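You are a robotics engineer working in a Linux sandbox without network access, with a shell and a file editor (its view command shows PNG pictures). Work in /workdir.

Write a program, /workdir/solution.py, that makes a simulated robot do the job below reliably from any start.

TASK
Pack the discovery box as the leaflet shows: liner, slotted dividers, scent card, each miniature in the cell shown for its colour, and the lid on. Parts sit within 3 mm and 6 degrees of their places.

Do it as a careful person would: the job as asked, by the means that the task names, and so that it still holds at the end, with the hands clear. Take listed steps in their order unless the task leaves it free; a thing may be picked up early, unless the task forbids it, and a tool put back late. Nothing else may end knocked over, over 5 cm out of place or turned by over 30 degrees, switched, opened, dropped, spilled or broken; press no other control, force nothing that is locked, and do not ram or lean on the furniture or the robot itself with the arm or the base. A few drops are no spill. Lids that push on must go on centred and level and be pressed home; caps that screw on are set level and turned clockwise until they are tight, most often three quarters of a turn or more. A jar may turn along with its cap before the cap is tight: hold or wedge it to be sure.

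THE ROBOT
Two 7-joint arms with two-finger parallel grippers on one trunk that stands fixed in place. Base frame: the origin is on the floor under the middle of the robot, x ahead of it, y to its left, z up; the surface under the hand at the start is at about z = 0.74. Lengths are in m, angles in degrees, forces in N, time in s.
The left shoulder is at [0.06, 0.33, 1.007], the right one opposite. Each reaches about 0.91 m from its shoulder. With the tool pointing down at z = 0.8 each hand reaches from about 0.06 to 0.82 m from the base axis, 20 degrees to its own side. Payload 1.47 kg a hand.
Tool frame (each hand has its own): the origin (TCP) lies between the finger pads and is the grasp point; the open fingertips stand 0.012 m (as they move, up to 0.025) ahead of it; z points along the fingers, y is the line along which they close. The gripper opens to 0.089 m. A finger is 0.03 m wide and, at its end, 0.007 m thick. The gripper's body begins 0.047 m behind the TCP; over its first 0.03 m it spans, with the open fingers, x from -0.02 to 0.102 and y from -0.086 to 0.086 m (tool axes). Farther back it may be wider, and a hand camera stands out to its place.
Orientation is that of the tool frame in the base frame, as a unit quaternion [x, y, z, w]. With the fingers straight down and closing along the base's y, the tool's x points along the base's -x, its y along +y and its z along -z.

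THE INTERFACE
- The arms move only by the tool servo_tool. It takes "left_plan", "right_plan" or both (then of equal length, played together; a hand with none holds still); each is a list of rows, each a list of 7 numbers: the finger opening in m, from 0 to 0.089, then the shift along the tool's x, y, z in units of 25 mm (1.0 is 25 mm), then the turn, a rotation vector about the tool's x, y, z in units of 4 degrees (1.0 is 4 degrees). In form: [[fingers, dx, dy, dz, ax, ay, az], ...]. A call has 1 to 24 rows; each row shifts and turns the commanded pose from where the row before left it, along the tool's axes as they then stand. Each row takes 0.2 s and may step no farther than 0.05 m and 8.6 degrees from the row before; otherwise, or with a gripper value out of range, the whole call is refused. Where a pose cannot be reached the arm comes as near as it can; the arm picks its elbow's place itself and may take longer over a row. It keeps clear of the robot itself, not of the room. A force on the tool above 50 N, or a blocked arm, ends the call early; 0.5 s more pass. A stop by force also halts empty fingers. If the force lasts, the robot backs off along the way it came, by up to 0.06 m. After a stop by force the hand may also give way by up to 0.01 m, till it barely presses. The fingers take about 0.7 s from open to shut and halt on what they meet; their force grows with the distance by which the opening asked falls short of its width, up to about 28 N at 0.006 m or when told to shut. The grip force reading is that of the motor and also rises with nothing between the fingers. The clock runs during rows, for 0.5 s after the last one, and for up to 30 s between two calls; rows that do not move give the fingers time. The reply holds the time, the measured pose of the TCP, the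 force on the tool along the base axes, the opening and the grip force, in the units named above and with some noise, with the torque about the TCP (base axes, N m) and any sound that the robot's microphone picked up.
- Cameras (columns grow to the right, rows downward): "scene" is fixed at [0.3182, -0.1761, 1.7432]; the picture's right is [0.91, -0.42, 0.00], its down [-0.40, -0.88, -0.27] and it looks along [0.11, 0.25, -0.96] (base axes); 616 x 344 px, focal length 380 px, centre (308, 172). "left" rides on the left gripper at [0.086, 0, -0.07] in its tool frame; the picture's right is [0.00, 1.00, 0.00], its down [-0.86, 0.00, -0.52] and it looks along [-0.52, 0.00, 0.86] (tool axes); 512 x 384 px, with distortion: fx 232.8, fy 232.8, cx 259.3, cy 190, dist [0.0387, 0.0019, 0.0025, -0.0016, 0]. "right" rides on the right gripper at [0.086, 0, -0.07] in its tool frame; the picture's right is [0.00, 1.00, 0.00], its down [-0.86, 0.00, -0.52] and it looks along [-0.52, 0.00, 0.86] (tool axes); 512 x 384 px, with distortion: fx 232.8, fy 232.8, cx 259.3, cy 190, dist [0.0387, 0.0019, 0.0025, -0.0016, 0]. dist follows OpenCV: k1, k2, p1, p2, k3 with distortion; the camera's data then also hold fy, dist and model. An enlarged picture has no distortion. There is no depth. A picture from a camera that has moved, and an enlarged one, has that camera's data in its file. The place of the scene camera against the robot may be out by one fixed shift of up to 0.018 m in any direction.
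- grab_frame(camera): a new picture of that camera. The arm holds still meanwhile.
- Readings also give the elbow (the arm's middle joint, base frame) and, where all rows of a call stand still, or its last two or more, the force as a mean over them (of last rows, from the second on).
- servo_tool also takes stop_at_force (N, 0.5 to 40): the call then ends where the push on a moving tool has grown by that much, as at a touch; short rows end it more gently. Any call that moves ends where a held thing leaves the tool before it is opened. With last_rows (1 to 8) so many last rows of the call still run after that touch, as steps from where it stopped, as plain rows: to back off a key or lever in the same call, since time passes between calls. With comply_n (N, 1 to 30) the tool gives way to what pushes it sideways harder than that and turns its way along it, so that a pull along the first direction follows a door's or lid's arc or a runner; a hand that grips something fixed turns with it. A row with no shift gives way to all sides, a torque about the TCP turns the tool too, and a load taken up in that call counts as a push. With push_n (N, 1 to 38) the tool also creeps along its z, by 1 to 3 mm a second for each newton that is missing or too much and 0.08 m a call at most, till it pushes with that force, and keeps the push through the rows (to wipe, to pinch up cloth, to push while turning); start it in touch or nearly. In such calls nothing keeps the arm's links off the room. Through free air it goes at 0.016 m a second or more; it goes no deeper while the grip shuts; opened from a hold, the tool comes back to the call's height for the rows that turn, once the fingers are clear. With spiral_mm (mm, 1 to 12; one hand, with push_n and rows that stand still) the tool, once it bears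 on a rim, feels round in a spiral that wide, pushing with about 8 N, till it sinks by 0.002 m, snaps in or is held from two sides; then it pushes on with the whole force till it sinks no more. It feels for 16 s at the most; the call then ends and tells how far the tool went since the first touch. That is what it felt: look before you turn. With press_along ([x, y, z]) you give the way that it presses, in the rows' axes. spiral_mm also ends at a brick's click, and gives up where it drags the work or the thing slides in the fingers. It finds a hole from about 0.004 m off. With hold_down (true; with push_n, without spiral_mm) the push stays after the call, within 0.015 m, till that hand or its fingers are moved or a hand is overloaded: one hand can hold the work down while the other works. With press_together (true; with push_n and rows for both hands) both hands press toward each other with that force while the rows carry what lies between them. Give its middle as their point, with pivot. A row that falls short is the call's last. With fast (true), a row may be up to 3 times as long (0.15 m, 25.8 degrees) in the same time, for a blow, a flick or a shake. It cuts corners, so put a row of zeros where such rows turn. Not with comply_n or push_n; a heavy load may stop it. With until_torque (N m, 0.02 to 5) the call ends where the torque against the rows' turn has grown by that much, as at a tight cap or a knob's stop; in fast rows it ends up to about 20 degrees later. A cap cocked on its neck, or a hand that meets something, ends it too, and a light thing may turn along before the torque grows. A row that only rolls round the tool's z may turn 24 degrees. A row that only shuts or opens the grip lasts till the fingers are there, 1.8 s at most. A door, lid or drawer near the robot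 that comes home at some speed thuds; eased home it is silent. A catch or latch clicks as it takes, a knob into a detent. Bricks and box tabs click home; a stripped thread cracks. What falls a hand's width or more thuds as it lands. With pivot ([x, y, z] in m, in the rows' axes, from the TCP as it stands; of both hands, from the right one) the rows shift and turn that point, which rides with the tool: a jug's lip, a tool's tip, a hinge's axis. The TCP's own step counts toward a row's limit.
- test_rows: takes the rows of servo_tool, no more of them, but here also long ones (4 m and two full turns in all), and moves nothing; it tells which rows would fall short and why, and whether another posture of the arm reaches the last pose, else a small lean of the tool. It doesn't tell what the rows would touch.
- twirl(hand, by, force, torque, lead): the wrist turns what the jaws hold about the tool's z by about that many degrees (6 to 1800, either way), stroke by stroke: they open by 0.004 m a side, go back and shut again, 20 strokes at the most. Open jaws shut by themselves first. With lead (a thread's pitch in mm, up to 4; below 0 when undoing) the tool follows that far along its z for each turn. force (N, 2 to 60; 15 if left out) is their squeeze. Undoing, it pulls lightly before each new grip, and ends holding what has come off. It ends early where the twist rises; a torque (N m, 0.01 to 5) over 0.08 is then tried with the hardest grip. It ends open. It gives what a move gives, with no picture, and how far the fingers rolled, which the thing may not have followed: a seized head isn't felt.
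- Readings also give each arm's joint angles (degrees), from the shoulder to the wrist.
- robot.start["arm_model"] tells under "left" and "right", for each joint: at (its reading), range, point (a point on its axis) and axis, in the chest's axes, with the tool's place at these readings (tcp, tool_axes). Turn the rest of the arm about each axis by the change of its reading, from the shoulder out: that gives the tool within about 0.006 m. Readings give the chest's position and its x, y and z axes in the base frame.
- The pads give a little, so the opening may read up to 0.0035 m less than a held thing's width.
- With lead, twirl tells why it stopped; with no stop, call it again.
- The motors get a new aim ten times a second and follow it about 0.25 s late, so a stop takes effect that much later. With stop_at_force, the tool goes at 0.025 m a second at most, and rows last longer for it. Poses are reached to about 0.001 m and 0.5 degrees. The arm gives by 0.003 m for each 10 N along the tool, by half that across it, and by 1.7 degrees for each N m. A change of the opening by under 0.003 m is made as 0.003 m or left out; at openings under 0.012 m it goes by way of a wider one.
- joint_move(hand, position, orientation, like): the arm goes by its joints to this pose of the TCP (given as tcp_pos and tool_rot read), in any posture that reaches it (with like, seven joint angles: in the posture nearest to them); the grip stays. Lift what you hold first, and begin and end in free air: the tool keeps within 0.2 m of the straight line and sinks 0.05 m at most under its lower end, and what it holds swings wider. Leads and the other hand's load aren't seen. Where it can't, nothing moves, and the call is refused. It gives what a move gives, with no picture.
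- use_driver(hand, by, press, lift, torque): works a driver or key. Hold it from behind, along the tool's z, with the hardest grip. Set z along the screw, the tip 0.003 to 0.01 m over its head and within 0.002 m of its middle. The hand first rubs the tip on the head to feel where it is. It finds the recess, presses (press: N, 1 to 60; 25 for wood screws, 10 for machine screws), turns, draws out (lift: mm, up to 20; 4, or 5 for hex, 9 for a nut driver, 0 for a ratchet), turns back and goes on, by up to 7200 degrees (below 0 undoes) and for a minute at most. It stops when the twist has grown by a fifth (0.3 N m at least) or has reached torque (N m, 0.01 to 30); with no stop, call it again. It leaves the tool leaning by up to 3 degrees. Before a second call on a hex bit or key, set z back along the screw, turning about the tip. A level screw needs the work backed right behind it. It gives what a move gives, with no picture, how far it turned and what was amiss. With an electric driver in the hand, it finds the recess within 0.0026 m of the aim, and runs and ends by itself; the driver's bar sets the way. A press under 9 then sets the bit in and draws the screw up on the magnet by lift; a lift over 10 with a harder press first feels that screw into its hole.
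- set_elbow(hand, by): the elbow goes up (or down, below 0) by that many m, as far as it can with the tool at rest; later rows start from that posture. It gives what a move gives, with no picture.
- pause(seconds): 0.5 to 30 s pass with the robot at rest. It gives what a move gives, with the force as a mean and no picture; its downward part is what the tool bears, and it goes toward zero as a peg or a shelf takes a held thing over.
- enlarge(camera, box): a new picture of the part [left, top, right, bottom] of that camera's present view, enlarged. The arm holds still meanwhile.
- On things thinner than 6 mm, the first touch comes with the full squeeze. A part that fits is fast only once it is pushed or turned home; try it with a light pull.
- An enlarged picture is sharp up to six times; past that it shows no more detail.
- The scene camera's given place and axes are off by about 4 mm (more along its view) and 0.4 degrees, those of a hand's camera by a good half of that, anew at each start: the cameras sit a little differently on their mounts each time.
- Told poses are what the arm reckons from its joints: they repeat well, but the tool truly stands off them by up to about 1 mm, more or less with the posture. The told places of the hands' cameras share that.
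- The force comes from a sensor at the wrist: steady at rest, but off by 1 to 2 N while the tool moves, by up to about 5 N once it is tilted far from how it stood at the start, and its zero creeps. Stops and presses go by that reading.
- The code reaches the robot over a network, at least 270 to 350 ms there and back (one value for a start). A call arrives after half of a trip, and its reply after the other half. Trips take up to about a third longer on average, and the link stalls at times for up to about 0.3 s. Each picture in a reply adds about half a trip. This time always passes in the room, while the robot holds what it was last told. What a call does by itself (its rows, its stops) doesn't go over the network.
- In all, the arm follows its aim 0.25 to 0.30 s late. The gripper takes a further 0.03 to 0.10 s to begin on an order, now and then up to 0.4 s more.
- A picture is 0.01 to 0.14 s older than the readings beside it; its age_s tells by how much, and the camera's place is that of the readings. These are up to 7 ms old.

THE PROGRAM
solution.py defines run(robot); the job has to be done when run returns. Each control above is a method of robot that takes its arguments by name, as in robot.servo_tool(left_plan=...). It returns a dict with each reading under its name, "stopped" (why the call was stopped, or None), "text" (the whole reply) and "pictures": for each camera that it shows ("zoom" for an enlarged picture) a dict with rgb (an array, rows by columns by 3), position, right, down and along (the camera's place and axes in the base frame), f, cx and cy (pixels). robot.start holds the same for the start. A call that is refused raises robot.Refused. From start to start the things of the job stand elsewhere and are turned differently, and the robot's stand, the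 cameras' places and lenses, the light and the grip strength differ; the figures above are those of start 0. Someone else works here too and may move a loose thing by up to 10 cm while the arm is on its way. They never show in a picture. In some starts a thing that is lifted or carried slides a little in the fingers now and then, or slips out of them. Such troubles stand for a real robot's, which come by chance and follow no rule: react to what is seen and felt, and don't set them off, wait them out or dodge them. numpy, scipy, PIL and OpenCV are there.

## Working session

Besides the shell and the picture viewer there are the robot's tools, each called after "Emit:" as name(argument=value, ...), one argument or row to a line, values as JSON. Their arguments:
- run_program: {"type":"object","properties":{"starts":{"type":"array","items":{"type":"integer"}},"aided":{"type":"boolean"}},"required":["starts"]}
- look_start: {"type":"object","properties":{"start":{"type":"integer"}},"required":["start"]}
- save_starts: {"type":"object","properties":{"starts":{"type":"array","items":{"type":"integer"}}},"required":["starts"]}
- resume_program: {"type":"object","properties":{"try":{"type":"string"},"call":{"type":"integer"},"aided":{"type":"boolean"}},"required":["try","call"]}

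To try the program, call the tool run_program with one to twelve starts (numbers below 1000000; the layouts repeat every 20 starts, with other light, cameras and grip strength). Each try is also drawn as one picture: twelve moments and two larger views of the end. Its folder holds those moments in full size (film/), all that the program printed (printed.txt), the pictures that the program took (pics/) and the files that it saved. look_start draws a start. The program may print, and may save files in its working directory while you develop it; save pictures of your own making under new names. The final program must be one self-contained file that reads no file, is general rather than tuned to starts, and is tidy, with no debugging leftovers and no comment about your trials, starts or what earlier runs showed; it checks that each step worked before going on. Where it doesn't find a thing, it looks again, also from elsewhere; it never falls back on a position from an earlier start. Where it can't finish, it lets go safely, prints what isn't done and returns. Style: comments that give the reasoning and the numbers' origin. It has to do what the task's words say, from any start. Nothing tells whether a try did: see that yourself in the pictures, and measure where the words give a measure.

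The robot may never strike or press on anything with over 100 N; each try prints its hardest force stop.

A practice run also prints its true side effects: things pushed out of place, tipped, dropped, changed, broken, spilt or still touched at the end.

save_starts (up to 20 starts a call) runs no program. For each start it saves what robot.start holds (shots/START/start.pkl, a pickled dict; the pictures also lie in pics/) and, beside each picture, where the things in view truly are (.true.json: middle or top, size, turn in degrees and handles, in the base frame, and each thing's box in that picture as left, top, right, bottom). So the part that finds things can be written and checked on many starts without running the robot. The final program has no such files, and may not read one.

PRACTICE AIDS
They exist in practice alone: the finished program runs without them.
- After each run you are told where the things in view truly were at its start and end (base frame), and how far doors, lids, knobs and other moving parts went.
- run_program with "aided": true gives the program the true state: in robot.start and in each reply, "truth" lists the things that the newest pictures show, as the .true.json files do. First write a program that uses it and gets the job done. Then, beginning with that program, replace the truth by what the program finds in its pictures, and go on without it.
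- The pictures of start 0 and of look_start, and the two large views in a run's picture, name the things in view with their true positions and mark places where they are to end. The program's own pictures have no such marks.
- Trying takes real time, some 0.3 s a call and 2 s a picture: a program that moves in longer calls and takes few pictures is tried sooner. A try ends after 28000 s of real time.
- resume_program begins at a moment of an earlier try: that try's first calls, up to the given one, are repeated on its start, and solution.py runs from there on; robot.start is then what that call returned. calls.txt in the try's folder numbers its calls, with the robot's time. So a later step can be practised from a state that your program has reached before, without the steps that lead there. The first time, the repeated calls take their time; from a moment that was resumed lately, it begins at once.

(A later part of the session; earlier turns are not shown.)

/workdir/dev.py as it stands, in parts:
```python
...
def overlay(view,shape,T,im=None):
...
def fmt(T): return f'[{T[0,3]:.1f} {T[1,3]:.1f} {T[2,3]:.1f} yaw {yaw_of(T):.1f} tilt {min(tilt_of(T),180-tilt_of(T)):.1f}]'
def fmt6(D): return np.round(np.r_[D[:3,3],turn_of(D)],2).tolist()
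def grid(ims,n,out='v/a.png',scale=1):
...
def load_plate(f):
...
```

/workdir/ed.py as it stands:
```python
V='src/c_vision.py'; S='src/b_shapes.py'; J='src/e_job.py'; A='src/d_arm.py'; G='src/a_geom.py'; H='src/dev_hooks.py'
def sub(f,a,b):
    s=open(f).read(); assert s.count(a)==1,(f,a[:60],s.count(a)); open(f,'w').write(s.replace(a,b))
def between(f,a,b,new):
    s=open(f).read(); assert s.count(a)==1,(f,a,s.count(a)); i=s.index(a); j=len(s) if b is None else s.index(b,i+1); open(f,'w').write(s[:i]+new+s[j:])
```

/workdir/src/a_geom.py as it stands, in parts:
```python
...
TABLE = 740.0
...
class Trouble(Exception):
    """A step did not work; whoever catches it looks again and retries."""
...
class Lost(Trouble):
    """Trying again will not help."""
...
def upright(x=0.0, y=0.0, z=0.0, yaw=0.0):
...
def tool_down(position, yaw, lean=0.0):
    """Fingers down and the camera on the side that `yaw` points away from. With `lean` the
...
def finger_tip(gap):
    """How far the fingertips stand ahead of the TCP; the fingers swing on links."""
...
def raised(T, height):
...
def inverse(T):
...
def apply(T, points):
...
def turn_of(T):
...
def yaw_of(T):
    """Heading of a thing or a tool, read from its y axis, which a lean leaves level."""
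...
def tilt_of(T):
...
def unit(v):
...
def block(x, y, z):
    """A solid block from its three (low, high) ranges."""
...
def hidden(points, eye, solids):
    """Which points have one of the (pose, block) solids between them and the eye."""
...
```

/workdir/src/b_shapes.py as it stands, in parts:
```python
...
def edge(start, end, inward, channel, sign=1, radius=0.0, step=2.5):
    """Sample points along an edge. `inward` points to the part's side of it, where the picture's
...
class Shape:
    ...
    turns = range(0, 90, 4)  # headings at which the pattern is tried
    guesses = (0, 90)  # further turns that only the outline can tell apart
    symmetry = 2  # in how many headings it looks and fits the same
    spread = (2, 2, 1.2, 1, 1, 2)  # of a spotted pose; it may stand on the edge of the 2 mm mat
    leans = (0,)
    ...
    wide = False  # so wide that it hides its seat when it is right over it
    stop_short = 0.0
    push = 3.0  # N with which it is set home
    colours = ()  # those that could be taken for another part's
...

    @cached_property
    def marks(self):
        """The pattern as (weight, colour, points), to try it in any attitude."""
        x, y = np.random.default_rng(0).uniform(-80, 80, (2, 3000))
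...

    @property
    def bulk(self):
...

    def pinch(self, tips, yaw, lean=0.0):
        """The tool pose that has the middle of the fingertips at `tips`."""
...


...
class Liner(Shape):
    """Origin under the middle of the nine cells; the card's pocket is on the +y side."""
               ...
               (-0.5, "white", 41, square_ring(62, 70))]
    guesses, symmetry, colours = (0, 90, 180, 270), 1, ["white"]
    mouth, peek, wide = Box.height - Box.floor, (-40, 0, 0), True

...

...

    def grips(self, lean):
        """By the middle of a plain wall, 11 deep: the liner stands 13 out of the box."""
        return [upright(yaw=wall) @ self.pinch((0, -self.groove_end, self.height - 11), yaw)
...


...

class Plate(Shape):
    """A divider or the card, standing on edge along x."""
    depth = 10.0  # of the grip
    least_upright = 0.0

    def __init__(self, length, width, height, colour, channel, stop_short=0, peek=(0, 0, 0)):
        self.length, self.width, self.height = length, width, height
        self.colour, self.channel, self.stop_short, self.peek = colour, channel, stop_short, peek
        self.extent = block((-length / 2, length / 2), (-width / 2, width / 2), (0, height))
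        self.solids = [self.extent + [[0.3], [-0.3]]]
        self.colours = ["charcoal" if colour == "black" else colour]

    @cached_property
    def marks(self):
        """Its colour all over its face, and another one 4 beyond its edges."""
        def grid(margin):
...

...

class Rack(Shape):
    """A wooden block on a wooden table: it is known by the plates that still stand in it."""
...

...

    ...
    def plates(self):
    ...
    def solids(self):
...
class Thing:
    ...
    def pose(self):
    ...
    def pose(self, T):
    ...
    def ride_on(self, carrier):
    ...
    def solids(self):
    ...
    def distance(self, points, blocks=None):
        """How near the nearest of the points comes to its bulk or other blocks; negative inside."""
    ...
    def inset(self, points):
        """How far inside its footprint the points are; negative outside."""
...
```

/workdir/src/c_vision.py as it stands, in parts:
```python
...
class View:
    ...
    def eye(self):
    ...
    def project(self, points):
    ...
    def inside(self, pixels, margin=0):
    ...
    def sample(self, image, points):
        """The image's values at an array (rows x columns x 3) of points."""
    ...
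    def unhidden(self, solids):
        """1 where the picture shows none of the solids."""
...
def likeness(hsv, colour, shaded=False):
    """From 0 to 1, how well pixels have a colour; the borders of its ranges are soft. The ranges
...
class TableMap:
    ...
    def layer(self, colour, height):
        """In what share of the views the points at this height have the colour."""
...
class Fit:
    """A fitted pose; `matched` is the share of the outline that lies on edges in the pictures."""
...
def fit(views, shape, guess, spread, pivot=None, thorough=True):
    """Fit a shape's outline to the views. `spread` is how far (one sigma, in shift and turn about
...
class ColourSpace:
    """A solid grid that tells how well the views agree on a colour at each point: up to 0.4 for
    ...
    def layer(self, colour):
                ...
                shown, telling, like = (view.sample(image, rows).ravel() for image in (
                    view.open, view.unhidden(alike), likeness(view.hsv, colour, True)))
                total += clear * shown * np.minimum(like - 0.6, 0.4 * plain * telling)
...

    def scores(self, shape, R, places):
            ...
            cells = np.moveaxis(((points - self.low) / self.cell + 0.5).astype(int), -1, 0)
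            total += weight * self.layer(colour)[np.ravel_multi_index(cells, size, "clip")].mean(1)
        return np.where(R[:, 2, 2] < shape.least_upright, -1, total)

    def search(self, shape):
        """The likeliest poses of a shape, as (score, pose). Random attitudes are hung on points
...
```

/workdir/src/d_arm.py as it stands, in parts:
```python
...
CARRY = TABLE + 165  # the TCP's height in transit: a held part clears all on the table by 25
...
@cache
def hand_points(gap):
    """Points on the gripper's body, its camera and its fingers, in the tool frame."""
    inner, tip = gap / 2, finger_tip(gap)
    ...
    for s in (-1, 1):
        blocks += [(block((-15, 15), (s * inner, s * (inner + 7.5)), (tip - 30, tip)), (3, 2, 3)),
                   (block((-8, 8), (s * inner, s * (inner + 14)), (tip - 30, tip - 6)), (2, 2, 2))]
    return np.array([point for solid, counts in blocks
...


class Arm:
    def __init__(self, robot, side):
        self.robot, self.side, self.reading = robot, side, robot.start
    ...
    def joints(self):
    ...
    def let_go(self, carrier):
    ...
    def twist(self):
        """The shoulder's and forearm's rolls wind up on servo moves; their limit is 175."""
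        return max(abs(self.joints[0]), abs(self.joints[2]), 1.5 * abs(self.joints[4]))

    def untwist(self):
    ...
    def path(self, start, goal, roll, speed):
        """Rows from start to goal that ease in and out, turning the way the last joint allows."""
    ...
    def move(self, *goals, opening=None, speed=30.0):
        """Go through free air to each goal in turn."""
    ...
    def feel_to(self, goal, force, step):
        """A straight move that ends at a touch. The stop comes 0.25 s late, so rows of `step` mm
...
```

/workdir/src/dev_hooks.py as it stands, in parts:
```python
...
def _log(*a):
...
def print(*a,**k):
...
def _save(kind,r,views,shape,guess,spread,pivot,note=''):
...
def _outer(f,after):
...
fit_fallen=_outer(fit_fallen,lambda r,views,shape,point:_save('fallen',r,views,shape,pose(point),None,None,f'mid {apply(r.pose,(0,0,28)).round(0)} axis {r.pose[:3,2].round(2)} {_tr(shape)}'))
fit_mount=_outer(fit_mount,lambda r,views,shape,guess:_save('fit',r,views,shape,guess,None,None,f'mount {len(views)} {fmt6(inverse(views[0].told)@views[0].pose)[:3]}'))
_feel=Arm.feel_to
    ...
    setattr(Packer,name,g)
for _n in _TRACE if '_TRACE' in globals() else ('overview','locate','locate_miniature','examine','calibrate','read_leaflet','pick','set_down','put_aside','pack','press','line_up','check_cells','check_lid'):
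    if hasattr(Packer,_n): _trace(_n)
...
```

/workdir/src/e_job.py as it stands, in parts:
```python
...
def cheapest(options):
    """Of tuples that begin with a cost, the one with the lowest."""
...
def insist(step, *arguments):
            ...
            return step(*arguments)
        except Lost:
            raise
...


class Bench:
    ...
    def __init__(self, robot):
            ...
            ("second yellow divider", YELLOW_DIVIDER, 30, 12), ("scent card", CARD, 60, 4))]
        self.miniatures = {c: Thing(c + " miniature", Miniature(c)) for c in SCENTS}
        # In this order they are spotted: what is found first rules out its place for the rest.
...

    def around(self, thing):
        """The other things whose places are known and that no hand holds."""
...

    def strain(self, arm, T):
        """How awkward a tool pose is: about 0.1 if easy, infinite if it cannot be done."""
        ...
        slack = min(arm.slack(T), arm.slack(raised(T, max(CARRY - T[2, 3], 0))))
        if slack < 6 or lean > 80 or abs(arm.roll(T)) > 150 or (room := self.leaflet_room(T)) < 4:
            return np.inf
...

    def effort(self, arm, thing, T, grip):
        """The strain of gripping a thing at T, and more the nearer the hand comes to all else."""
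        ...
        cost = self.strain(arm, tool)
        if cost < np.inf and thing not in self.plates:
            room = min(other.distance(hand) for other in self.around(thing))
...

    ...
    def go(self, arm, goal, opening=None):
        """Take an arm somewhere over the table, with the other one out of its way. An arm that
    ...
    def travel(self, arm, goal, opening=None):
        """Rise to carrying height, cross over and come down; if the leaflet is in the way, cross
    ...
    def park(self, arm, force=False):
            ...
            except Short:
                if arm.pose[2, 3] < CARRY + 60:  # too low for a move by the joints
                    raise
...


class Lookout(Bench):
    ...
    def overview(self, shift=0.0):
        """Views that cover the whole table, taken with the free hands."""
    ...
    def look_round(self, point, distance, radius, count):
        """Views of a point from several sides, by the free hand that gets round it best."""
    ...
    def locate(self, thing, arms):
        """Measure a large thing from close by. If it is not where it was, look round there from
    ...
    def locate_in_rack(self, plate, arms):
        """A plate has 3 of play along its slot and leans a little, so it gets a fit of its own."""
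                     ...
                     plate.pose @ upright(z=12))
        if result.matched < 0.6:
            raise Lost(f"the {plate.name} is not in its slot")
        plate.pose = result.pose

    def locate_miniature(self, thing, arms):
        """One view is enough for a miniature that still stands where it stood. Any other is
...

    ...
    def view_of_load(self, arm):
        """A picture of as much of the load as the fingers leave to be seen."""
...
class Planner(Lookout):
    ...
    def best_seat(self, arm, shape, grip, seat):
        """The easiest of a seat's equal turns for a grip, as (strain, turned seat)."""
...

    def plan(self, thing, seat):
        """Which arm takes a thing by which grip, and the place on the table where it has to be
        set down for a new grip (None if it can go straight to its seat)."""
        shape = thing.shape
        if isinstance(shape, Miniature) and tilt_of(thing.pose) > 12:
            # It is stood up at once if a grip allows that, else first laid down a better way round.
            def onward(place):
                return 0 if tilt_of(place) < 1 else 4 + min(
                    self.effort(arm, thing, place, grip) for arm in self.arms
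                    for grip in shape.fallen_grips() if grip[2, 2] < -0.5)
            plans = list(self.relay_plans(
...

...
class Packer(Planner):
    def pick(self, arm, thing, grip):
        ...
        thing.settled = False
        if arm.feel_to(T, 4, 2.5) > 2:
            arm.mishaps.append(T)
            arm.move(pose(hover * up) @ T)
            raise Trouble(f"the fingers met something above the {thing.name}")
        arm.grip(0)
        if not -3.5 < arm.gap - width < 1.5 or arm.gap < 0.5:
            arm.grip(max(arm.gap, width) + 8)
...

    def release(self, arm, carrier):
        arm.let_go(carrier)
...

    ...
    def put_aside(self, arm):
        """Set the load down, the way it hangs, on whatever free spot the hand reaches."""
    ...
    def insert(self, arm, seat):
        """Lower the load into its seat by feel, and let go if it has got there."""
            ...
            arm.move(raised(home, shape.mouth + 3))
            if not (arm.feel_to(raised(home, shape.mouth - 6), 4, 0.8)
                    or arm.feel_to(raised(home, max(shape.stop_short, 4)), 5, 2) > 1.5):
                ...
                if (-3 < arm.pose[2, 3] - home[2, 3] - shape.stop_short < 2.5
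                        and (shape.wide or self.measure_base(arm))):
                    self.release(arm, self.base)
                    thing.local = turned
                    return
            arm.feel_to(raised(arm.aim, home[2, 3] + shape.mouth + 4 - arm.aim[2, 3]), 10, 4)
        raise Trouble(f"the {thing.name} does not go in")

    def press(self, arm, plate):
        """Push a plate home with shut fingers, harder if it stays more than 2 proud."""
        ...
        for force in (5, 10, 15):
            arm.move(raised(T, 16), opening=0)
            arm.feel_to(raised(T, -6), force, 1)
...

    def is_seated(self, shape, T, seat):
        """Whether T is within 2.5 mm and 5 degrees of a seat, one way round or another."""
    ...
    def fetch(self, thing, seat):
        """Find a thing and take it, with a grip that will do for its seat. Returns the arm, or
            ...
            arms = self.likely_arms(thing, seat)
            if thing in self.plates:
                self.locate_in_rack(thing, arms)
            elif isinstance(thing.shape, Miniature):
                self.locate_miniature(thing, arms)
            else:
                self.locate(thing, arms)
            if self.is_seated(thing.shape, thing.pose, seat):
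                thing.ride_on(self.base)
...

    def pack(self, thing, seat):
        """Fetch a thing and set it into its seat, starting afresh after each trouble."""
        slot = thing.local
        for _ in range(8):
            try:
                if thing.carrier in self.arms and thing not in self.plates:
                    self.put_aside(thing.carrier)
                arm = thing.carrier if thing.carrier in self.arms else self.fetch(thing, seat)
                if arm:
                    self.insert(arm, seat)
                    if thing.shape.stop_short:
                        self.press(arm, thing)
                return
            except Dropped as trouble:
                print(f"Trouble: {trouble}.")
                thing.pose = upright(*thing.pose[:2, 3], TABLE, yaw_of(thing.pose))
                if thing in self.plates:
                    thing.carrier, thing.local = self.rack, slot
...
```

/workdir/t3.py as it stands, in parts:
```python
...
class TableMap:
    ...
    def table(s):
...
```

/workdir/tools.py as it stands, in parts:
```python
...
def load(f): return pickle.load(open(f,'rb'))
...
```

View /workdir/v/a.png

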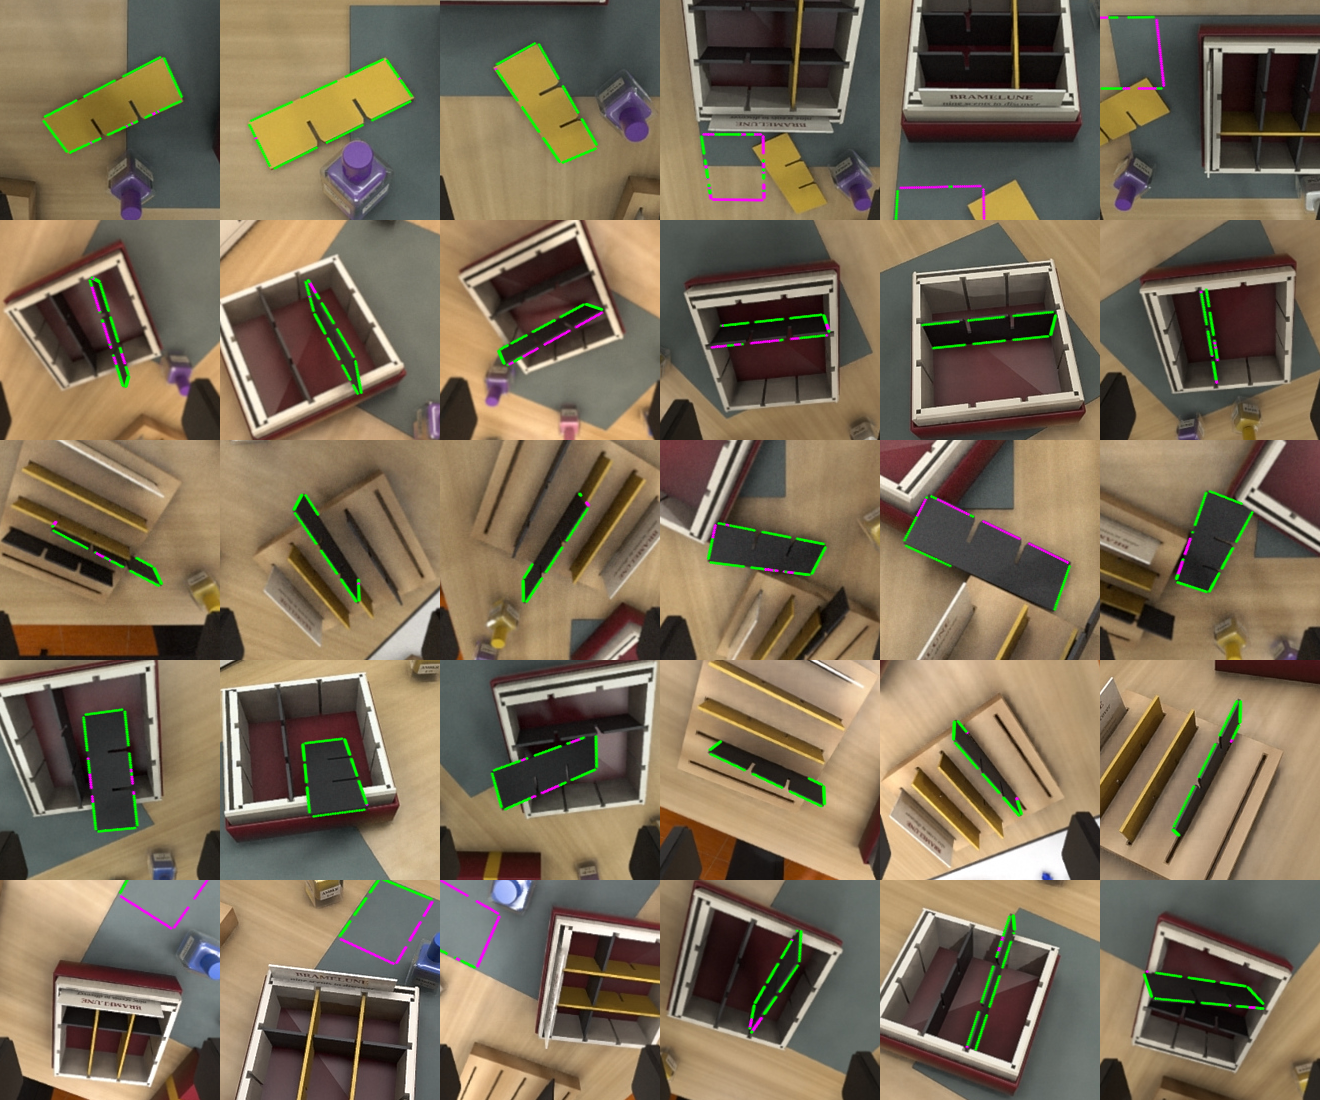

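```bash
cd /workdir && python3 - <<'EOF'
from ed import *
# ---------------- vision
sub(V,'''            total += weight * self.layer(colour)[np.ravel_multi_index(cells, size, "clip")].mean(1)
        return np.where(R[:, 2, 2] < shape.least_upright, -1, total)
''','''            total += weight * self.layer(colour)[np.ravel_multi_index(cells, size, "clip")].mean(1)
        return total
''')
between(V,'    def search(self, shape):',None,'''    def search(self, shape, apart):
        """The likeliest poses of a shape that lie `apart`, as (score, pose). Random attitudes are
        hung on points of its first colour; the best then climb by ever smaller random steps."""
        def rate(R, places):
            return np.where(R[:, 2, 2] < shape.least_upright, -1, self.scores(shape, R, places))
        chance, middle = np.random.default_rng(0), shape.extent.mean(0)
        _, colour, marks = shape.marks[0]
        odds = np.maximum(self.layer(colour), 1e-3) ** 2
        R = Rotation.from_quat(chance.normal(size=(60000, 4))).as_matrix()
        places = (chance.choice(self.points.reshape(-1, 3), len(R), p=odds / odds.sum())
                  - np.einsum("nij,nj->ni", R, chance.choice(marks, len(R)) - middle))
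        best = np.argsort(-rate(R, places))[:200]
        for step in np.geomspace(10, 1, 25):
            steps = chance.normal(0, step, (200 * 40, 6)) * (chance.random((200 * 40, 6)) < 0.5)
            steps[::40] = 0
            R = np.repeat(R[best], 40, 0) @ Rotation.from_rotvec(np.radians(steps[:, 3:])).as_matrix()
            places = np.repeat(places[best], 40, 0) + steps[:, :3]
            scores = rate(R, places)
            best = scores.reshape(200, 40).argmax(1) + 40 * np.arange(200)
        chosen = []
        for k in best[np.argsort(-scores[best])]:
            if all(np.linalg.norm(places[k] - places[j]) > apart for j in chosen):
                chosen.append(k)
        return [(scores[k], pose(places[k], turn_of(R[k])) @ pose(-middle)) for k in chosen]


def fit_loose(space, shape, seeds):
    """Fit a shape in any attitude, from the seeds and from where its colours put it."""
    views, middle = space.views, pose(shape.extent.mean(0))
    starts = [*seeds, *(T for _, T in space.search(shape, 5)[:8])]
    for view in views:
        view.solids = view.solids + space.solids

    def worth(result):
        T = result.pose @ middle
        return result.merit + 0.4 * space.scores(shape, T[None, :3, :3], T[None, :3, 3])[0]
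    best = max((fit(views, shape, T @ upright(yaw=turn), (2, 2, 2, 5, 2, 2), T @ middle, thorough=False)
                for T in starts for turn in shape.guesses), key=worth)
    return fit(views, shape, best.pose, (1, 1, 1, 3, 1, 1), best.pose @ middle)


def slots_show(views, shape, T):
    """How clearly the slots show in a divider at T: above zero if they are where they belong,
    below if they are in its other half."""
    total = 0
    for view, half in itertools.product(views, (-1, 1)):
        heights = shape.height / 2 + half * shape.slotted * np.arange(3, 15.0)
        lines = apply(T, [[(x + dx, 0, z) for dx in np.arange(-4, 4.1, 1)]
                          for x in (-Liner.pitch / 2, Liner.pitch / 2) for z in heights])
        rgb = view.sample(view.image, lines)
        sides = (rgb[:, :1] + rgb[:, -1:]) / 2
        contrast = (np.linalg.norm(rgb[:, 3:6] - sides, axis=2).max(1)
                    - np.linalg.norm(rgb[:, 0] - sides[:, 0], axis=1))
        shown = view.inside(view.project(lines[:, 4]), 8) & ~hidden(lines[:, 4], view.eye, view.solids)
        facing = abs(unit(view.eye - T[:3, 3]) @ T[:3, 1])
        total += half * facing * np.mean(shown * np.clip(contrast / 10 - 1, -0.5, 1))
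    return total
''')
sub(V,'view.open, view.unhidden(alike), likeness(view.hsv, colour, True)))','''view.open, view.unhidden(alike), likeness(view.hsv, colour, colour != "white")))''')
# ---------------- shapes
between(S,'class Plate(Shape):','    @cached_property\n    def marks(self):\n        """Its colour','''class Plate(Shape):
    """A divider or the card, standing on edge along x. A divider is `slotted` from above (1) or
    from below (-1)."""
    depth = 10.0  # of the grip
    guesses, least_upright = (0,), 0.0

    def __init__(self, length, width, height, colour, channel, slotted=0, peek=(0, 0, 0)):
        self.length, self.width, self.height = length, width, height
        self.colour, self.channel, self.slotted, self.peek = colour, channel, slotted, peek
        self.extent = block((-length / 2, length / 2), (-width / 2, width / 2), (0, height))
        self.solids = [self.extent + [[0.3], [-0.3]]]
        self.colours = ["charcoal" if colour == "black" else colour]
        self.upside_down = pose((0, 0, height), (180, 0, 0))

''')
between(S,'''    def grips(self, lean):
        return [self.pinch((0, 0, self.height - self.depth), yaw) for yaw in (0, 180)]''','class Rack','''    def grips(self, lean, offsets=(0,)):
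        return [self.pinch((x, 0, self.height - self.depth), yaw) for x in offsets for yaw in (0, 180)]

    def fallen_grips(self):
        """By its faces from all round; a divider, which is stiff, also across its long edges near
        one end, with the camera on that side so that it sees the rest."""
        grips = self.grips(0, (-20, 0, 20))
        end, top = self.length / 2 - 10, self.height - 9
        places = [(end, top, 45), (end, top, 70), (end, self.height / 2, 90), (end, 9, 110),
                  (end, 9, 135), (end, 9, 160), (20, 10, 180), (0, 10, 180)]
        for (x, z, lean), side, turn in itertools.product(places, (0, 180), (0, 180)):
            grips.append(upright(yaw=side) @ self.pinch((x, 0, z), 0, lean) @ upright(yaw=turn))
        for x, side, face, tilt, lean in itertools.product(
                (38, 22) if self.slotted else (), (0, 180), (-90, 90), (-20, 0, 20), (-25, 0, 25)):
            over = pose((x, 0, self.height / 2), (face + tilt, 0, 0))
            grips.append(upright(yaw=side) @ over @ tool_down((0, 0, 2), 180, lean)
                         @ pose((0, 0, -finger_tip(self.height))))
        return grips

    def span(self, grip):
        return self.width if abs(grip[1, 1]) > 0.7 else self.height

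    def beyond(self, grip):
        """Across its edges, the fingers feel on down to what it lies on."""
        return 0 if self.span(grip) == self.width else 4 + self.height / 2 * abs(grip[1, 1])

    def suits(self, grip):
        """Whether it can be set into its seat by this grip."""
        return grip[2, 2] < -0.95 and abs(grip[0, 3]) < 28

    def stop_short(self, grip):
        """The fingers do not fit between the black dividers, so they let a yellow one go as far
        above home as they reach down it."""
        tips = apply(grip, [(x, 0, finger_tip(self.width)) for x in (-15, 15)])
        return self.height - tips[:, 2].min() if self.slotted < 0 else 0


BLACK_DIVIDER = Plate(102, 2, 36, "black", "black", slotted=1)
YELLOW_DIVIDER = Plate(102, 2, 36, "gold", "yellow", slotted=-1)
# It would not show against the white wall that it goes into, so it is measured beside it.
CARD = Plate(85, 1, 58, "white", "light", peek=(0, 20, 0))


''')
sub(S,'''    stop_short = 0.0
''','''    slotted = 0
''')
sub(S,'''    def pinch(self, tips''','''    def beyond(self, grip):
        """How much deeper than the grip the fingers may feel their way."""
        return 0

    def stop_short(self, grip):
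        """How far above home it is let go, to be pressed home afterwards."""
        return 0

    def pinch(self, tips''')
sub(S,'''    guesses, symmetry, colours = (0, 90, 180, 270), 1, ["white"]
''','''    guesses, symmetry, colours = (0, 90, 180, 270), 1, ["white"]
''')
# ---------------- arm
sub(A,'(tip - 30, tip)), (3, 2, 3)),','(tip - 30, tip)), (6, 2, 6)),')
sub(A,'(tip - 30, tip - 6)), (2, 2, 2))]','(tip - 30, tip - 6)), (3, 2, 4))]')
sub(A,'''class Arm:
''','''def hands_fit(A, gap_a, B, gap_b):
    """Whether two hands at these poses stay 6 clear of each other."""
    return spatial.distance.cdist(apply(A, hand_points(gap_a)), apply(B, hand_points(gap_b))).min() > 6


class Arm:
''')
sub(A,'''        return max(abs(self.joints[0]), abs(self.joints[2]), 1.5 * abs(self.joints[4]))
''','''        if self.joints[5] < 20:  # once the wrist is past straight, it may come back the wrong way
            return 175
        return max(abs(self.joints[0]), abs(self.joints[2]), 1.5 * abs(self.joints[4]))
''')
sub(J,'arm.pose[2, 3] < CARRY + 60:','arm.pose[2, 3] < CARRY - 10:')
EOF
python3 - <<'EOF'
import sys; sys.path.insert(0,'/workdir')
import os; os.chdir('/workdir')
from ed import *
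between(A,'def hands_fit','class Arm','''def hands_fit(A, gap_a, B, gap_b):
    """Whether two hands at these poses stay 8 clear of each other."""
    points = apply(inverse(A) @ B, hand_points(gap_b))
    return all(np.maximum(low - points, points - high).max(1).min() > 8
               for (low, high), _ in hand_blocks(gap_a))


''')
between(A,'@cache\ndef hand_points','def hands_fit','''def hand_blocks(gap):
    """The gripper's body, its camera and its fingers in the tool frame, each with the numbers of
    points that stand for it."""
    inner, tip = gap / 2, finger_tip(gap)
    blocks = [(block((-35, 35), (-65, 65), (-160, -45)), (2, 6, 7)),
              (block((60, 112), (-22, 22), (-100, -63)), (3, 3, 2))]
    for s in (-1, 1):
        blocks += [(block((-15, 15), (s * inner, s * (inner + 7.5)), (tip - 30, tip)), (6, 2, 6)),
                   (block((-8, 8), (s * inner, s * (inner + 14)), (tip - 30, tip - 6)), (3, 2, 4))]
    return blocks


@cache
def hand_points(gap):
    return np.array([point for solid, counts in hand_blocks(gap)
                     for point in itertools.product(*map(np.linspace, *solid, counts))])


''')
# ---------------- job
sub(J,'''        self.miniatures = {c''','''        self.slots = {plate: plate.local for plate in self.plates}
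        self.miniatures = {c''')
sub(J,'if slack < 6 or lean > 80 or','if slack < 6 or lean > 100 or')
sub(J,'if cost < np.inf and thing not in self.plates:','if cost < np.inf and thing.carrier is not self.rack:')
sub(J,'''    def strain(self, arm, T):''','''    def on_table(self, points):
        return (self.table.inset(points) > 8) & (self.leaflet.inset(points) < 0)

    def strain(self, arm, T):''')
sub(J,'''        if result.matched < 0.6:
            raise Lost(f"the {plate.name} is not in its slot")
''','''        if result.matched < 0.6:
            plate.ride_on(None)
            raise Trouble(f"the {plate.name} is not in its slot")
''')
sub(J,'''    def locate_miniature(self''','''    def locate_fallen(self, thing, seat):
        """Seek a plate, the liner or the lid in any attitude: where it fell, then round there,
        then all over the table."""
        shape, fell = thing.shape, thing.middle
        seeds = [self.base.pose @ seat] + ([self.rack.pose @ self.slots[thing]] if thing in self.slots else [])
        for attempt in range(3):
            points = [fell]
            if attempt:
                views = self.look_round(fell, 320, 300, 3) if attempt == 1 else self.overview()
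                region = (fell, 220, 4) if attempt == 1 else (self.table.middle, 550, 6)
                found = ColourSpace(views, *region, self.around(thing), self.on_table).search(shape, 60)
                points = [apply(T, shape.extent.mean(0)) for _, T in found[:3]]
            for point in points:
                if self.examine_fallen(thing, point, seeds):
                    return
        raise Lost(f"the {thing.name} was not found")

    def examine_fallen(self, thing, point, seeds):
        """Look at a place from three sides and fit the thing there. If it lies off the middle of
        the views, look again."""
        shape = thing.shape
        for _ in range(2):
            views = self.look_round(point, 220, 90, 3)
            if len(views) < 3:
                return False
            result = fit_loose(ColourSpace(views, point, 110, 2.5, self.around(thing), self.on_table),
                               shape, seeds)
            before, point = point, apply(result.pose, shape.extent.mean(0))
            if result.merit < 0.5 or np.linalg.norm((point - before)[:2]) < 35:
                break
        if result.merit < 0.6:
            return False
        thing.pose = result.pose
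        if shape.slotted and slots_show(views, shape, thing.pose) < 0:
            thing.pose = thing.pose @ shape.upside_down
        return True

    def locate_miniature(self''')
sub(J,'''        shape = thing.shape
        if isinstance(shape, Miniature) and tilt_of(thing.pose) > 12:''','''        shape = thing.shape
        if thing in self.plates and thing.carrier is None:
            plans = [(self.effort(arm, thing, thing.pose, grip)
                      + (self.best_seat(arm, shape, grip, seat)[0] if shape.suits(grip) else 3), arm, grip, None)
                     for grip in shape.fallen_grips() if shape.suits(grip) or self.second_grips(shape, grip)
                     for arm in self.arms]
        elif isinstance(shape, Miniature) and tilt_of(thing.pose) > 12:''')
sub(J,'''    def plan(self, thing, seat):''','''    def second_grips(self, shape, grip):
        """The grips by which the other hand can take over a plate that is held by `grip`."""
        return [other for other in shape.grips(0, (0, -20, 20))
                if hands_fit(grip, shape.span(grip) + 8, other, 16)]

    def meetings(self, giver, taker):
        """Ways for the taker to get the giver's plate, as (cost, giver's pose, taker's pose). The
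        hands meet in front of the robot, each pointing away from its own side."""
        shape, held = giver.load.shape, inverse(giver.load.local)
        for grip in self.second_grips(shape, held):
            apart = unit(grip[:3, 2] - held[:3, 2])
            aligned = np.eye(4)
            aligned[:3, :3] = Rotation.align_vectors([giver.mirror * Y], [apart])[0].as_matrix()
            for yaw, pitch in itertools.product(range(-60, 61, 30), range(0, 360, 20)):
                T = (upright(450, 0, TABLE + 210, yaw) @ pose(turn=(0, pitch, 0)) @ aligned
                     @ pose(-shape.extent.mean(0)))
                hands = (giver, T @ held), (taker, T @ grip)
                yield (sum(self.strain(arm, tool) + (1 + tool[2, 2]) ** 2 for arm, tool in hands)
                       + abs(grip[0, 3]) / 20 + abs(yaw) / 100, T @ held, T @ grip)

    def plan(self, thing, seat):''')
sub(J,'''        if arm.feel_to(T, 4, 2.5) > 2:
''','''        beyond = thing.shape.beyond(grip)
        if arm.feel_to(T, 4, 2.5) > 2:
''')
sub(J,'''        arm.grip(0)
        if not -3.5''','''        if beyond:
            arm.feel_to(T @ pose((0, 0, beyond)), 2, 0.6)
        arm.grip(0)
        if not -3.5''')
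sub(J,'''    def release(self, arm, carrier):''','''    def hand_over(self, giver):
        """Pass a plate to the other hand, which takes it by its upper edge. Returns that arm."""
        thing, shape = giver.load, giver.load.shape
        taker, = (arm for arm in self.arms if arm is not giver)
        self.go(giver, raised(giver.aim, max(CARRY - giver.aim[2, 3], 0)))
        if giver.load_width > 20:  # held by its edges it may have tipped, and its face shows well
            view = self.view_of_load(giver)
            thing.pose = fit([view], shape, thing.pose, (1.5, 0.5, 1.5, 8, 3, 0.5),
                             giver.pose @ pose((0, 0, finger_tip(giver.gap)))).pose
            if slots_show([view], shape, thing.pose) < -0.1:
                thing.pose = thing.pose @ shape.upside_down
        cost, *poses = cheapest(self.meetings(giver, taker))
        if cost == np.inf:
            raise Trouble(f"the other hand has no room to take the {thing.name}")
        self.go(giver, poses[0])
        T = giver.pose @ inverse(poses[0]) @ poses[1]
        grip, ready = inverse(thing.pose) @ T, T @ pose((0, 0, -45))
        taker.mishaps.append(T)
        self.travel(taker, ready, opening=16)
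        if taker.feel_to(T, 3, 2.5) < 2:
            taker.grip(0)
        if not 0.5 < taker.gap < 4:
            taker.grip(16)
            taker.move(ready)
            giver.grip(0)
            raise Trouble(f"the {taker.side} hand missed the {thing.name}")
        taker.mishaps.pop()
        giver.let_go(taker)
        thing.local, taker.load, taker.load_width = inverse(grip), thing, taker.gap
        giver.grip(giver.gap + 10)
        giver.move(giver.aim @ pose((0, 0, -60)))
        return taker

    def release(self, arm, carrier):''')
between(J,'''            if not (arm.feel_to(raised(home, shape.mouth - 6), 4, 0.8)''','''                        and (shape.wide''','''            stop = shape.stop_short(inverse(thing.local))
            if not (arm.feel_to(raised(home, shape.mouth - 6), 4, 0.8)
                    or arm.feel_to(raised(home, max(stop, 4)), 5, 2) > 1.5):
                for force in (shape.push, shape.push + 3):
                    if arm.pose[2, 3] - home[2, 3] > stop + 2:
                        arm.feel_to(raised(home, stop or -6), force, 0.7)
                # The mat lies 4 under the box's floor: without a floor the box has been moved.
                if (-3 < arm.pose[2, 3] - home[2, 3] - stop < 2.5
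''')
sub(J,'''                    thing.local = turned
                    return
''','''                    thing.local = turned
                    if stop:
                        self.press(arm, thing)
                    return
''')
sub(J,'arm.move(raised(T, 16), opening=0)','arm.move(raised(T, 20), opening=0)')
sub(J,'''            if thing in self.plates:
                self.locate_in_rack(thing, arms)
            elif isinstance(thing.shape, Miniature):
                self.locate_miniature(thing, arms)
            else:
                self.locate(thing, arms)
''','''            if thing.carrier is self.rack:
                self.locate_in_rack(thing, arms)
            elif isinstance(thing.shape, Miniature):
                self.locate_miniature(thing, arms)
            elif thing.settled and thing not in self.plates:
                self.locate(thing, arms)
            else:
                self.locate_fallen(thing, seat)
''')
between(J,'''        slot = thing.local
''','''            except Lost:''','''        for _ in range(8):
            try:
                if thing.carrier in self.arms and thing not in self.plates:
                    self.put_aside(thing.carrier)
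                arm = thing.carrier if thing.carrier in self.arms else self.fetch(thing, seat)
                if arm and thing in self.plates and not thing.shape.suits(inverse(thing.local)):
                    arm = self.hand_over(arm)
                if arm:
                    self.insert(arm, seat)
                return
            except Dropped as trouble:
                print(f"Trouble: {trouble}.")
                thing.pose = upright(*thing.pose[:2, 3], TABLE, yaw_of(thing.pose))
''')
between(H,'fit_mount=_outer','_feel=','''fit_mount=_outer(fit_mount,lambda r,views,shape,guess:_log(f'   mount {len(views)}',(fmt6(r[0])[:3],fmt(r[1])) if r else None))
def _loose(r,space,shape,seeds):
    _save('loose',r,space.views,shape,r.pose,None,None,f'merit {r.merit:.2f} mid {apply(r.pose,shape.extent.mean(0)).round(0)} slots {slots_show(space.views,shape,r.pose) if shape.slotted else 0:.2f}')
fit_loose=_outer(fit_loose,_loose)
''')
sub(H,"'locate_miniature',","'locate_miniature','locate_fallen','examine_fallen','hand_over',")
EOF
cat > t25.py <<'EOF'
from dev import *
SEATS=[upright(0,16.5),upright(0,-16.5),upright(16.5,yaw=90),upright(-16.5,yaw=90),upright(0,np.mean(Liner.pocket))]
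def one(f):
    p,th,d=load_plate(f); sh=th.shape; t=time.process_time(); seat=SEATS[p.plates.index(th)]
    c=d['last'][:3,3]; things=p.around(th); tr=1000*np.array(d['truth']['centre']); mid=lambda T:apply(T,sh.extent.mean(0))
    r=ColourSpace(d['wide'],c,220,4,things,p.on_table).search(sh,60)
    out=f"{f[14:17]}{f[-5]} {time.process_time()-t:.0f}s wide "+' '.join(f'{s:.2f}/{np.linalg.norm(mid(T)-tr):.0f}' for s,T in r[:3]); t=time.process_time()
    g=fit_loose(ColourSpace(d['close'],tr+(15,-15,0),110,2.5,things,p.on_table),sh,[p.base.pose@seat,p.rack.pose@p.slots[th]])
    sl=slots_show(d['close'],sh,g.pose) if sh.slotted else 0
    th.pose=g.pose@(sh.upside_down if sl<0 else np.eye(4))
    out+=f' | {time.process_time()-t:.0f}s merit {g.merit:.2f} err {np.linalg.norm(mid(g.pose)-tr):.1f} slots {sl:.2f} seated {p.is_seated(sh,th.pose,seat)}'; t=time.process_time()
    try:
        a,grip,_=p.plan(th,seat); out+=f' | {a.side} span {sh.span(grip)} suits {sh.suits(grip)} effort {p.effort(a,th,th.pose,grip):.1f} lean {180-tilt_of(th.pose@grip):.0f} {time.process_time()-t:.0f}s'
        if not sh.suits(grip):
            a.load=th; th.carrier=a; th.local=inverse(grip); b=[x for x in p.arms if x is not a][0]
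            m=cheapest(p.meetings(a,b)); out+=f' meet {m[0]:.1f} {fmt(m[1])} {fmt(m[2])}'
    except Trouble as e: out+=str(e)
    ims=[]
    for v in d['close']:
        c=v.project(tr).astype(int); x=np.clip(c[0]-110,0,292); y=np.clip(c[1]-110,0,164); ims.append(overlay(v,sh,g.pose)[y:y+220,x:x+220])
    return out,ims
import multiprocessing as mp
rs=mp.Pool(2).map(one,sorted(glob.glob(sys.argv[1] if sys.argv[1:] else 'runs/017*/plate*.pkl')))
for o,_ in rs: print(o)
grid([i for _,ims in rs for i in ims],6)
EOF
OMP_NUM_THREADS=1 python3 t25.py
```

```text
3052 8s wide 0.80/2 | 9s merit 0.88 err 1.5 slots -3.96 seated False | left span 36 suits False effort 0.1 lean 1 0s meet 1.9 [428.4 8.5 974.6 yaw 48.9 tilt 48.4] [484.6 -6.6 964.7 yaw -168.9 tilt 48.4]
3054 7s wide 0.40/271 0.32/258 0.31/352 | 9s merit 0.57 err 70.6 slots 0.00 seated False | left span 1 suits True effort 13.2 lean 8 0s
3081 7s wide 0.41/8 0.40/55 0.35/80 | 10s merit 0.70 err 2.7 slots 0.50 seated False | right span 2 suits True effort 1.2 lean 26 0s
3130 7s wide 0.49/65 0.46/53 0.40/65 | 10s merit 0.81 err 2.8 slots 0.08 seated False | left span 2 suits True effort 0.1 lean 2 0s
3140 8s wide 0.42/235 0.37/195 0.35/169 | 10s merit 0.80 err 1.6 slots 0.37 seated False | left span 2 suits True effort 2.7 lean 6 0s
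3141 7s wide 0.70/4 | 10s merit 0.65 err 2.3 slots 3.03 seated False | left span 36 suits False effort 0.9 lean 7 0s meet 1.3 [467.5 24.6 975.8 yaw 176.3 tilt 45.1] [430.8 -28.9 965.8 yaw -144.2 tilt 45.1]
3151 7s wide 0.66/1 | 10s merit 0.80 err 0.8 slots -2.93 seated False | right span 2 suits False effort 1.2 lean 61 0s meet 0.8 [467.4 -39.0 1000.7 yaw 120.0 tilt 35.3] [438.7 15.0 976.5 yaw 120.0 tilt 35.3]
3161 7s wide 0.39/329 0.37/360 0.34/233 | 9s merit 0.83 err 1.1 slots 0.81 seated False | left span 2 suits True effort 0.2 lean 7 0s
3164 6s wide 0.36/264 0.34/213 0.29/274 | 9s merit 0.59 err 4.1 slots 0.00 seated False | left span 1 suits True effort 0.5 lean 7 0s
3171 7s wide 0.49/8 0.40/144 0.33/58 | 10s merit 0.80 err 2.0 slots 0.30 seated False | left span 2 suits True effort 0.0 lean 24 0s
```

```bash
cd /workdir && cat > t26.py <<'EOF'
from dev import *
import copy
SEATS=[upright(0,16.5),upright(0,-16.5),upright(16.5,yaw=90),upright(-16.5,yaw=90),upright(0,np.mean(Liner.pocket))]
ims=[]
for f in ('runs/017_start305/plate4.pkl','runs/017_start316/plate4.pkl'):
    p,th,d=load_plate(f); tr=1000*np.array(d['truth']['centre']); seat=p.base.pose@SEATS[4]
    for v in d['close']: v.solids=v.solids+[s for t in p.around(th) for s in t.solids()]
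    for ch in ('light','any'):
        sh=copy.copy(CARD); sh.channel=ch
        if ch=='any': 
            o=sh.outline; sh.outline=lambda eye,o=o:[(*e[:10],0,e[11]) for e in o(eye)]
        g=fit(d['close'],sh,seat,(2,2,2,5,2,2),seat@upright(z=29),thorough=False); print(f,ch,g.matched,g.count,fmt6(inverse(seat)@g.pose),apply(g.pose,(0,0,29)).round(1),tr)
        for v in d['close']:
            c=v.project(tr).astype(int); x=np.clip(c[0]-110,0,292); y=np.clip(c[1]-110,0,164); ims.append(overlay(v,sh,g.pose)[y:y+220,x:x+220])
grid(ims,6)
EOF
python3 t26.py
```

```text
runs/017_start305/plate4.pkl light 0.8565217391304348 76.66666666666667 [-0.54, 0.34, 0.04, -1.53, 0.18, -0.17] [581.1  72.5 775.8] [581.  72. 775.]
runs/017_start305/plate4.pkl any 0.9090909090909091 77.0 [-0.48, -1.1, 0.09, -2.61, 0.1, -0.82] [581.1  71.6 775.8] [581.  72. 775.]
runs/017_start316/plate4.pkl light 0.6956521739130435 69.0 [-0.38, 3.59, 0.3, 5.8, -0.04, -0.16] [546.3  11.1 777.4] [542.  17. 776.]
runs/017_start316/plate4.pkl any 0.8115942028985508 69.0 [-0.49, 3.63, 0.29, 5.82, -0.02, -0.1] [546.3  11.2 777.4] [542.  17. 776.]
```

View /workdir/v/a.png

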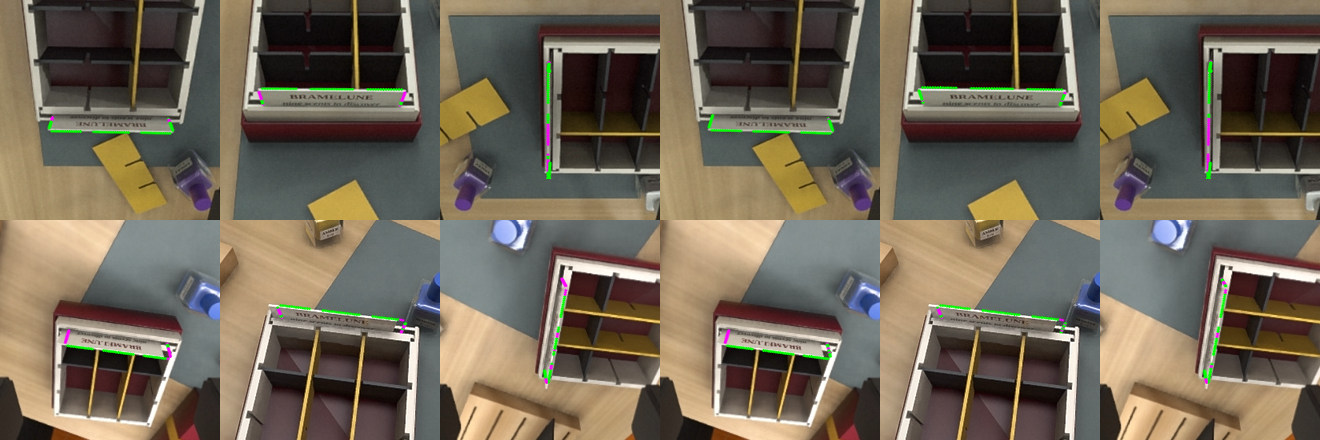

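```bash
cd /workdir && python3 - <<'EOF'
from ed import *
between(V,'def fit_loose(','def slots_show','''def fit_loose(space, shape, seeds):
    """Fit a shape in any attitude, from where its colours put it and from the seeds: places where
    it is likely to stand although little of its colour would show."""
    views, middle, fits = space.views, pose(shape.extent.mean(0)), []
    starts = [*((0.4, T) for T in seeds), *space.search(shape, 5)[:8]]
    for view in views:
        view.solids = view.solids + space.solids
    for (score, T), turn in itertools.product(starts, shape.guesses):
        result = fit(views, shape, T @ upright(yaw=turn), (3.5, 2, 2, 5, 2, 2), T @ middle, thorough=False)
        fits.append((-result.merit - 0.3 * score, result.pose))
    best = min(fits, key=lambda option: option[0])[1]
    return fit(views, shape, best, (1.5, 1, 1, 3, 1, 1), best @ middle)


''')
EOF
cat > t27.py <<'EOF'
from dev import *
SEATS=[upright(0,16.5),upright(0,-16.5),upright(16.5,yaw=90),upright(-16.5,yaw=90),upright(0,np.mean(Liner.pocket))]
def one(f):
    out=f[14:17]+f[-5]
    for neg in (0,1,2,3):
        p,th,d=load_plate(f); tr=1000*np.array(d['truth']['centre']); things=p.around(th)
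        if neg:
            k=(0,0,2,4)[neg]
            if p.plates[k].shape is th.shape: continue
            th=p.plates[k]; seeds=[]
        else: seeds=[p.base.pose@SEATS[p.plates.index(th)],p.rack.pose@p.slots[th]]
        sh=th.shape; mid=lambda T:apply(T,sh.extent.mean(0))
        sp=ColourSpace(d['close'],tr+(15,-15,0),110,2.5,things,p.on_table); g=fit_loose(sp,sh,seeds)
        c=sp.scores(sh,g.pose[None,:3,:3],mid(g.pose)[None])[0]
        out+=f' | {sh.colour} m{g.matched:.2f} n{g.count:.0f} merit {g.merit:.2f} c{c:.2f} e{np.linalg.norm(mid(g.pose)-tr):.1f}'
    return out
import multiprocessing as mp
for o in mp.Pool(2).map(one,sorted(glob.glob('runs/017*/plate*.pkl'))): print(o)
EOF
OMP_NUM_THREADS=1 python3 t27.py
```

```text
3052 | gold m0.99 n160 merit 0.88 c0.79 e1.5 | black m0.74 n123 merit 0.63 c0.21 e85.4 | white m0.56 n26 merit 0.32 c0.05 e179.9
3054 | white m0.85 n76 merit 0.67 c-0.23 e0.9 | black m0.72 n126 merit 0.62 c0.30 e22.8 | gold m0.96 n132 merit 0.84 c0.48 e99.6
3081 | black m0.80 n155 merit 0.70 c0.24 e2.7 | gold m0.83 n75 merit 0.65 c0.12 e47.5 | white m0.35 n51 merit 0.25 c0.13 e211.6
3130 | black m0.94 n124 merit 0.81 c0.21 e2.8 | gold m0.50 n88 merit 0.41 c0.19 e72.7 | white m0.42 n42 merit 0.28 c0.22 e184.8
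3140 | black m0.95 n107 merit 0.80 c0.29 e1.6 | gold m0.73 n56 merit 0.54 c0.12 e182.1 | white m0.57 n45 merit 0.40 c0.08 e183.4
3141 | black m0.74 n144 merit 0.65 c0.67 e2.3 | gold m0.87 n56 merit 0.64 c0.25 e101.9 | white m0.80 n18 merit 0.38 c0.18 e186.1
3151 | black m0.90 n158 merit 0.80 c0.69 e0.8 | gold m0.89 n57 merit 0.66 c0.23 e78.8 | white m0.77 n50 merit 0.55 c0.15 e59.1
3161 | black m0.98 n106 merit 0.83 c0.16 e1.1 | gold m0.97 n91 merit 0.80 c0.26 e34.8 | white m0.66 n82 merit 0.53 c0.14 e113.6
3164 | white m0.86 n69 merit 0.66 c-0.25 e1.8 | black m0.95 n28 merit 0.56 c0.09 e20.9 | gold m0.94 n95 merit 0.77 c0.13 e59.9
3171 | black m0.91 n146 merit 0.80 c0.47 e2.0 | gold m0.62 n86 merit 0.51 c0.07 e92.9 | white m0.74 n89 merit 0.61 c0.11 e59.3
```

```bash
cd /workdir && python3 - <<'EOF'
from ed import *
between(V,'def fit_loose(','def slots_show','''def fit_loose(space, shape, seeds):
    """Fit a shape in any attitude, from where its colours put it and from the seeds: places where
    it is likely to stand although little of its colour would show."""
    views, middle, fits = space.views, pose(shape.extent.mean(0)), []
    starts = [*((0.4, T) for T in seeds), *space.search(shape, 5)[:8]]
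    twins = [thing for thing in space.things if thing.shape is shape]
    for view in views:
        view.solids = view.solids + space.solids
    for (score, T), turn in itertools.product(starts, shape.guesses):
        result = fit(views, shape, T @ upright(yaw=turn), (3.5, 2, 2, 5, 2, 2), T @ middle, thorough=False)
        marks = apply(result.pose, shape.marks[0][2])
        if all(np.median([twin.distance(mark) for mark in marks]) > 3 for twin in twins):
            fits.append((result.merit + 0.3 * score, result.pose))
    if not fits:
        return Fit(middle)
    best = max(fits, key=lambda option: option[0])[1]
    return fit(views, shape, best, (1.5, 1, 1, 3, 1, 1), best @ middle)


''')
sub('t27.py',"    return out\n","        if neg and g.merit>0.55: ims+=[cv2.resize(overlay(v,sh,g.pose),None,fx=.5,fy=.5,interpolation=cv2.INTER_AREA) for v in d['close']]\n    return out,ims\n")
sub('t27.py',"    out=f[14:17]+f[-5]\n","    out=f[14:17]+f[-5]; ims=[]\n")
sub('t27.py',"for o in mp.Pool(2).map(one,sorted(glob.glob('runs/017*/plate*.pkl'))): print(o)","rs=mp.Pool(2).map(one,sorted(glob.glob('runs/017*/plate*.pkl')))\nfor o,_ in rs: print(o)\ngrid([i for _,ims in rs for i in ims],6)")
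EOF
OMP_NUM_THREADS=1 python3 t27.py
```

```text
3052 | gold m0.99 n160 merit 0.88 c0.79 e1.5 | black m0.74 n123 merit 0.63 c0.21 e85.4 | white m0.56 n26 merit 0.32 c0.05 e179.9
3054 | white m0.85 n76 merit 0.67 c-0.23 e0.9 | black m0.72 n126 merit 0.62 c0.30 e22.8 | gold m0.96 n132 merit 0.84 c0.48 e99.6
3081 | black m0.80 n155 merit 0.70 c0.24 e2.7 | gold m0.83 n75 merit 0.65 c0.12 e47.5 | white m0.35 n51 merit 0.25 c0.13 e211.6
3130 | black m0.94 n124 merit 0.81 c0.21 e2.8 | gold m0.50 n88 merit 0.41 c0.19 e72.7 | white m0.42 n42 merit 0.28 c0.22 e184.8
3140 | black m0.95 n107 merit 0.80 c0.29 e1.6 | gold m0.73 n56 merit 0.54 c0.12 e182.1 | white m0.57 n45 merit 0.40 c0.08 e183.4
3141 | black m0.74 n144 merit 0.65 c0.67 e2.3 | gold m0.87 n56 merit 0.64 c0.25 e101.9 | white m0.80 n18 merit 0.38 c0.18 e186.1
3151 | black m0.90 n158 merit 0.80 c0.69 e0.8 | gold m0.89 n57 merit 0.66 c0.23 e78.8 | white m0.77 n50 merit 0.55 c0.15 e59.1
3161 | black m0.98 n106 merit 0.83 c0.16 e1.1 | gold m0.33 n70 merit 0.25 c0.16 e176.4 | white m0.66 n82 merit 0.53 c0.14 e113.6
3164 | white m0.86 n69 merit 0.66 c-0.25 e1.8 | black m0.95 n28 merit 0.56 c0.09 e20.9 | gold m0.99 n47 merit 0.69 c0.26 e70.0
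3171 | black m0.91 n146 merit 0.80 c0.47 e2.0 | gold m0.62 n86 merit 0.51 c0.07 e92.9 | white m0.74 n89 merit 0.61 c0.11 e59.3
```

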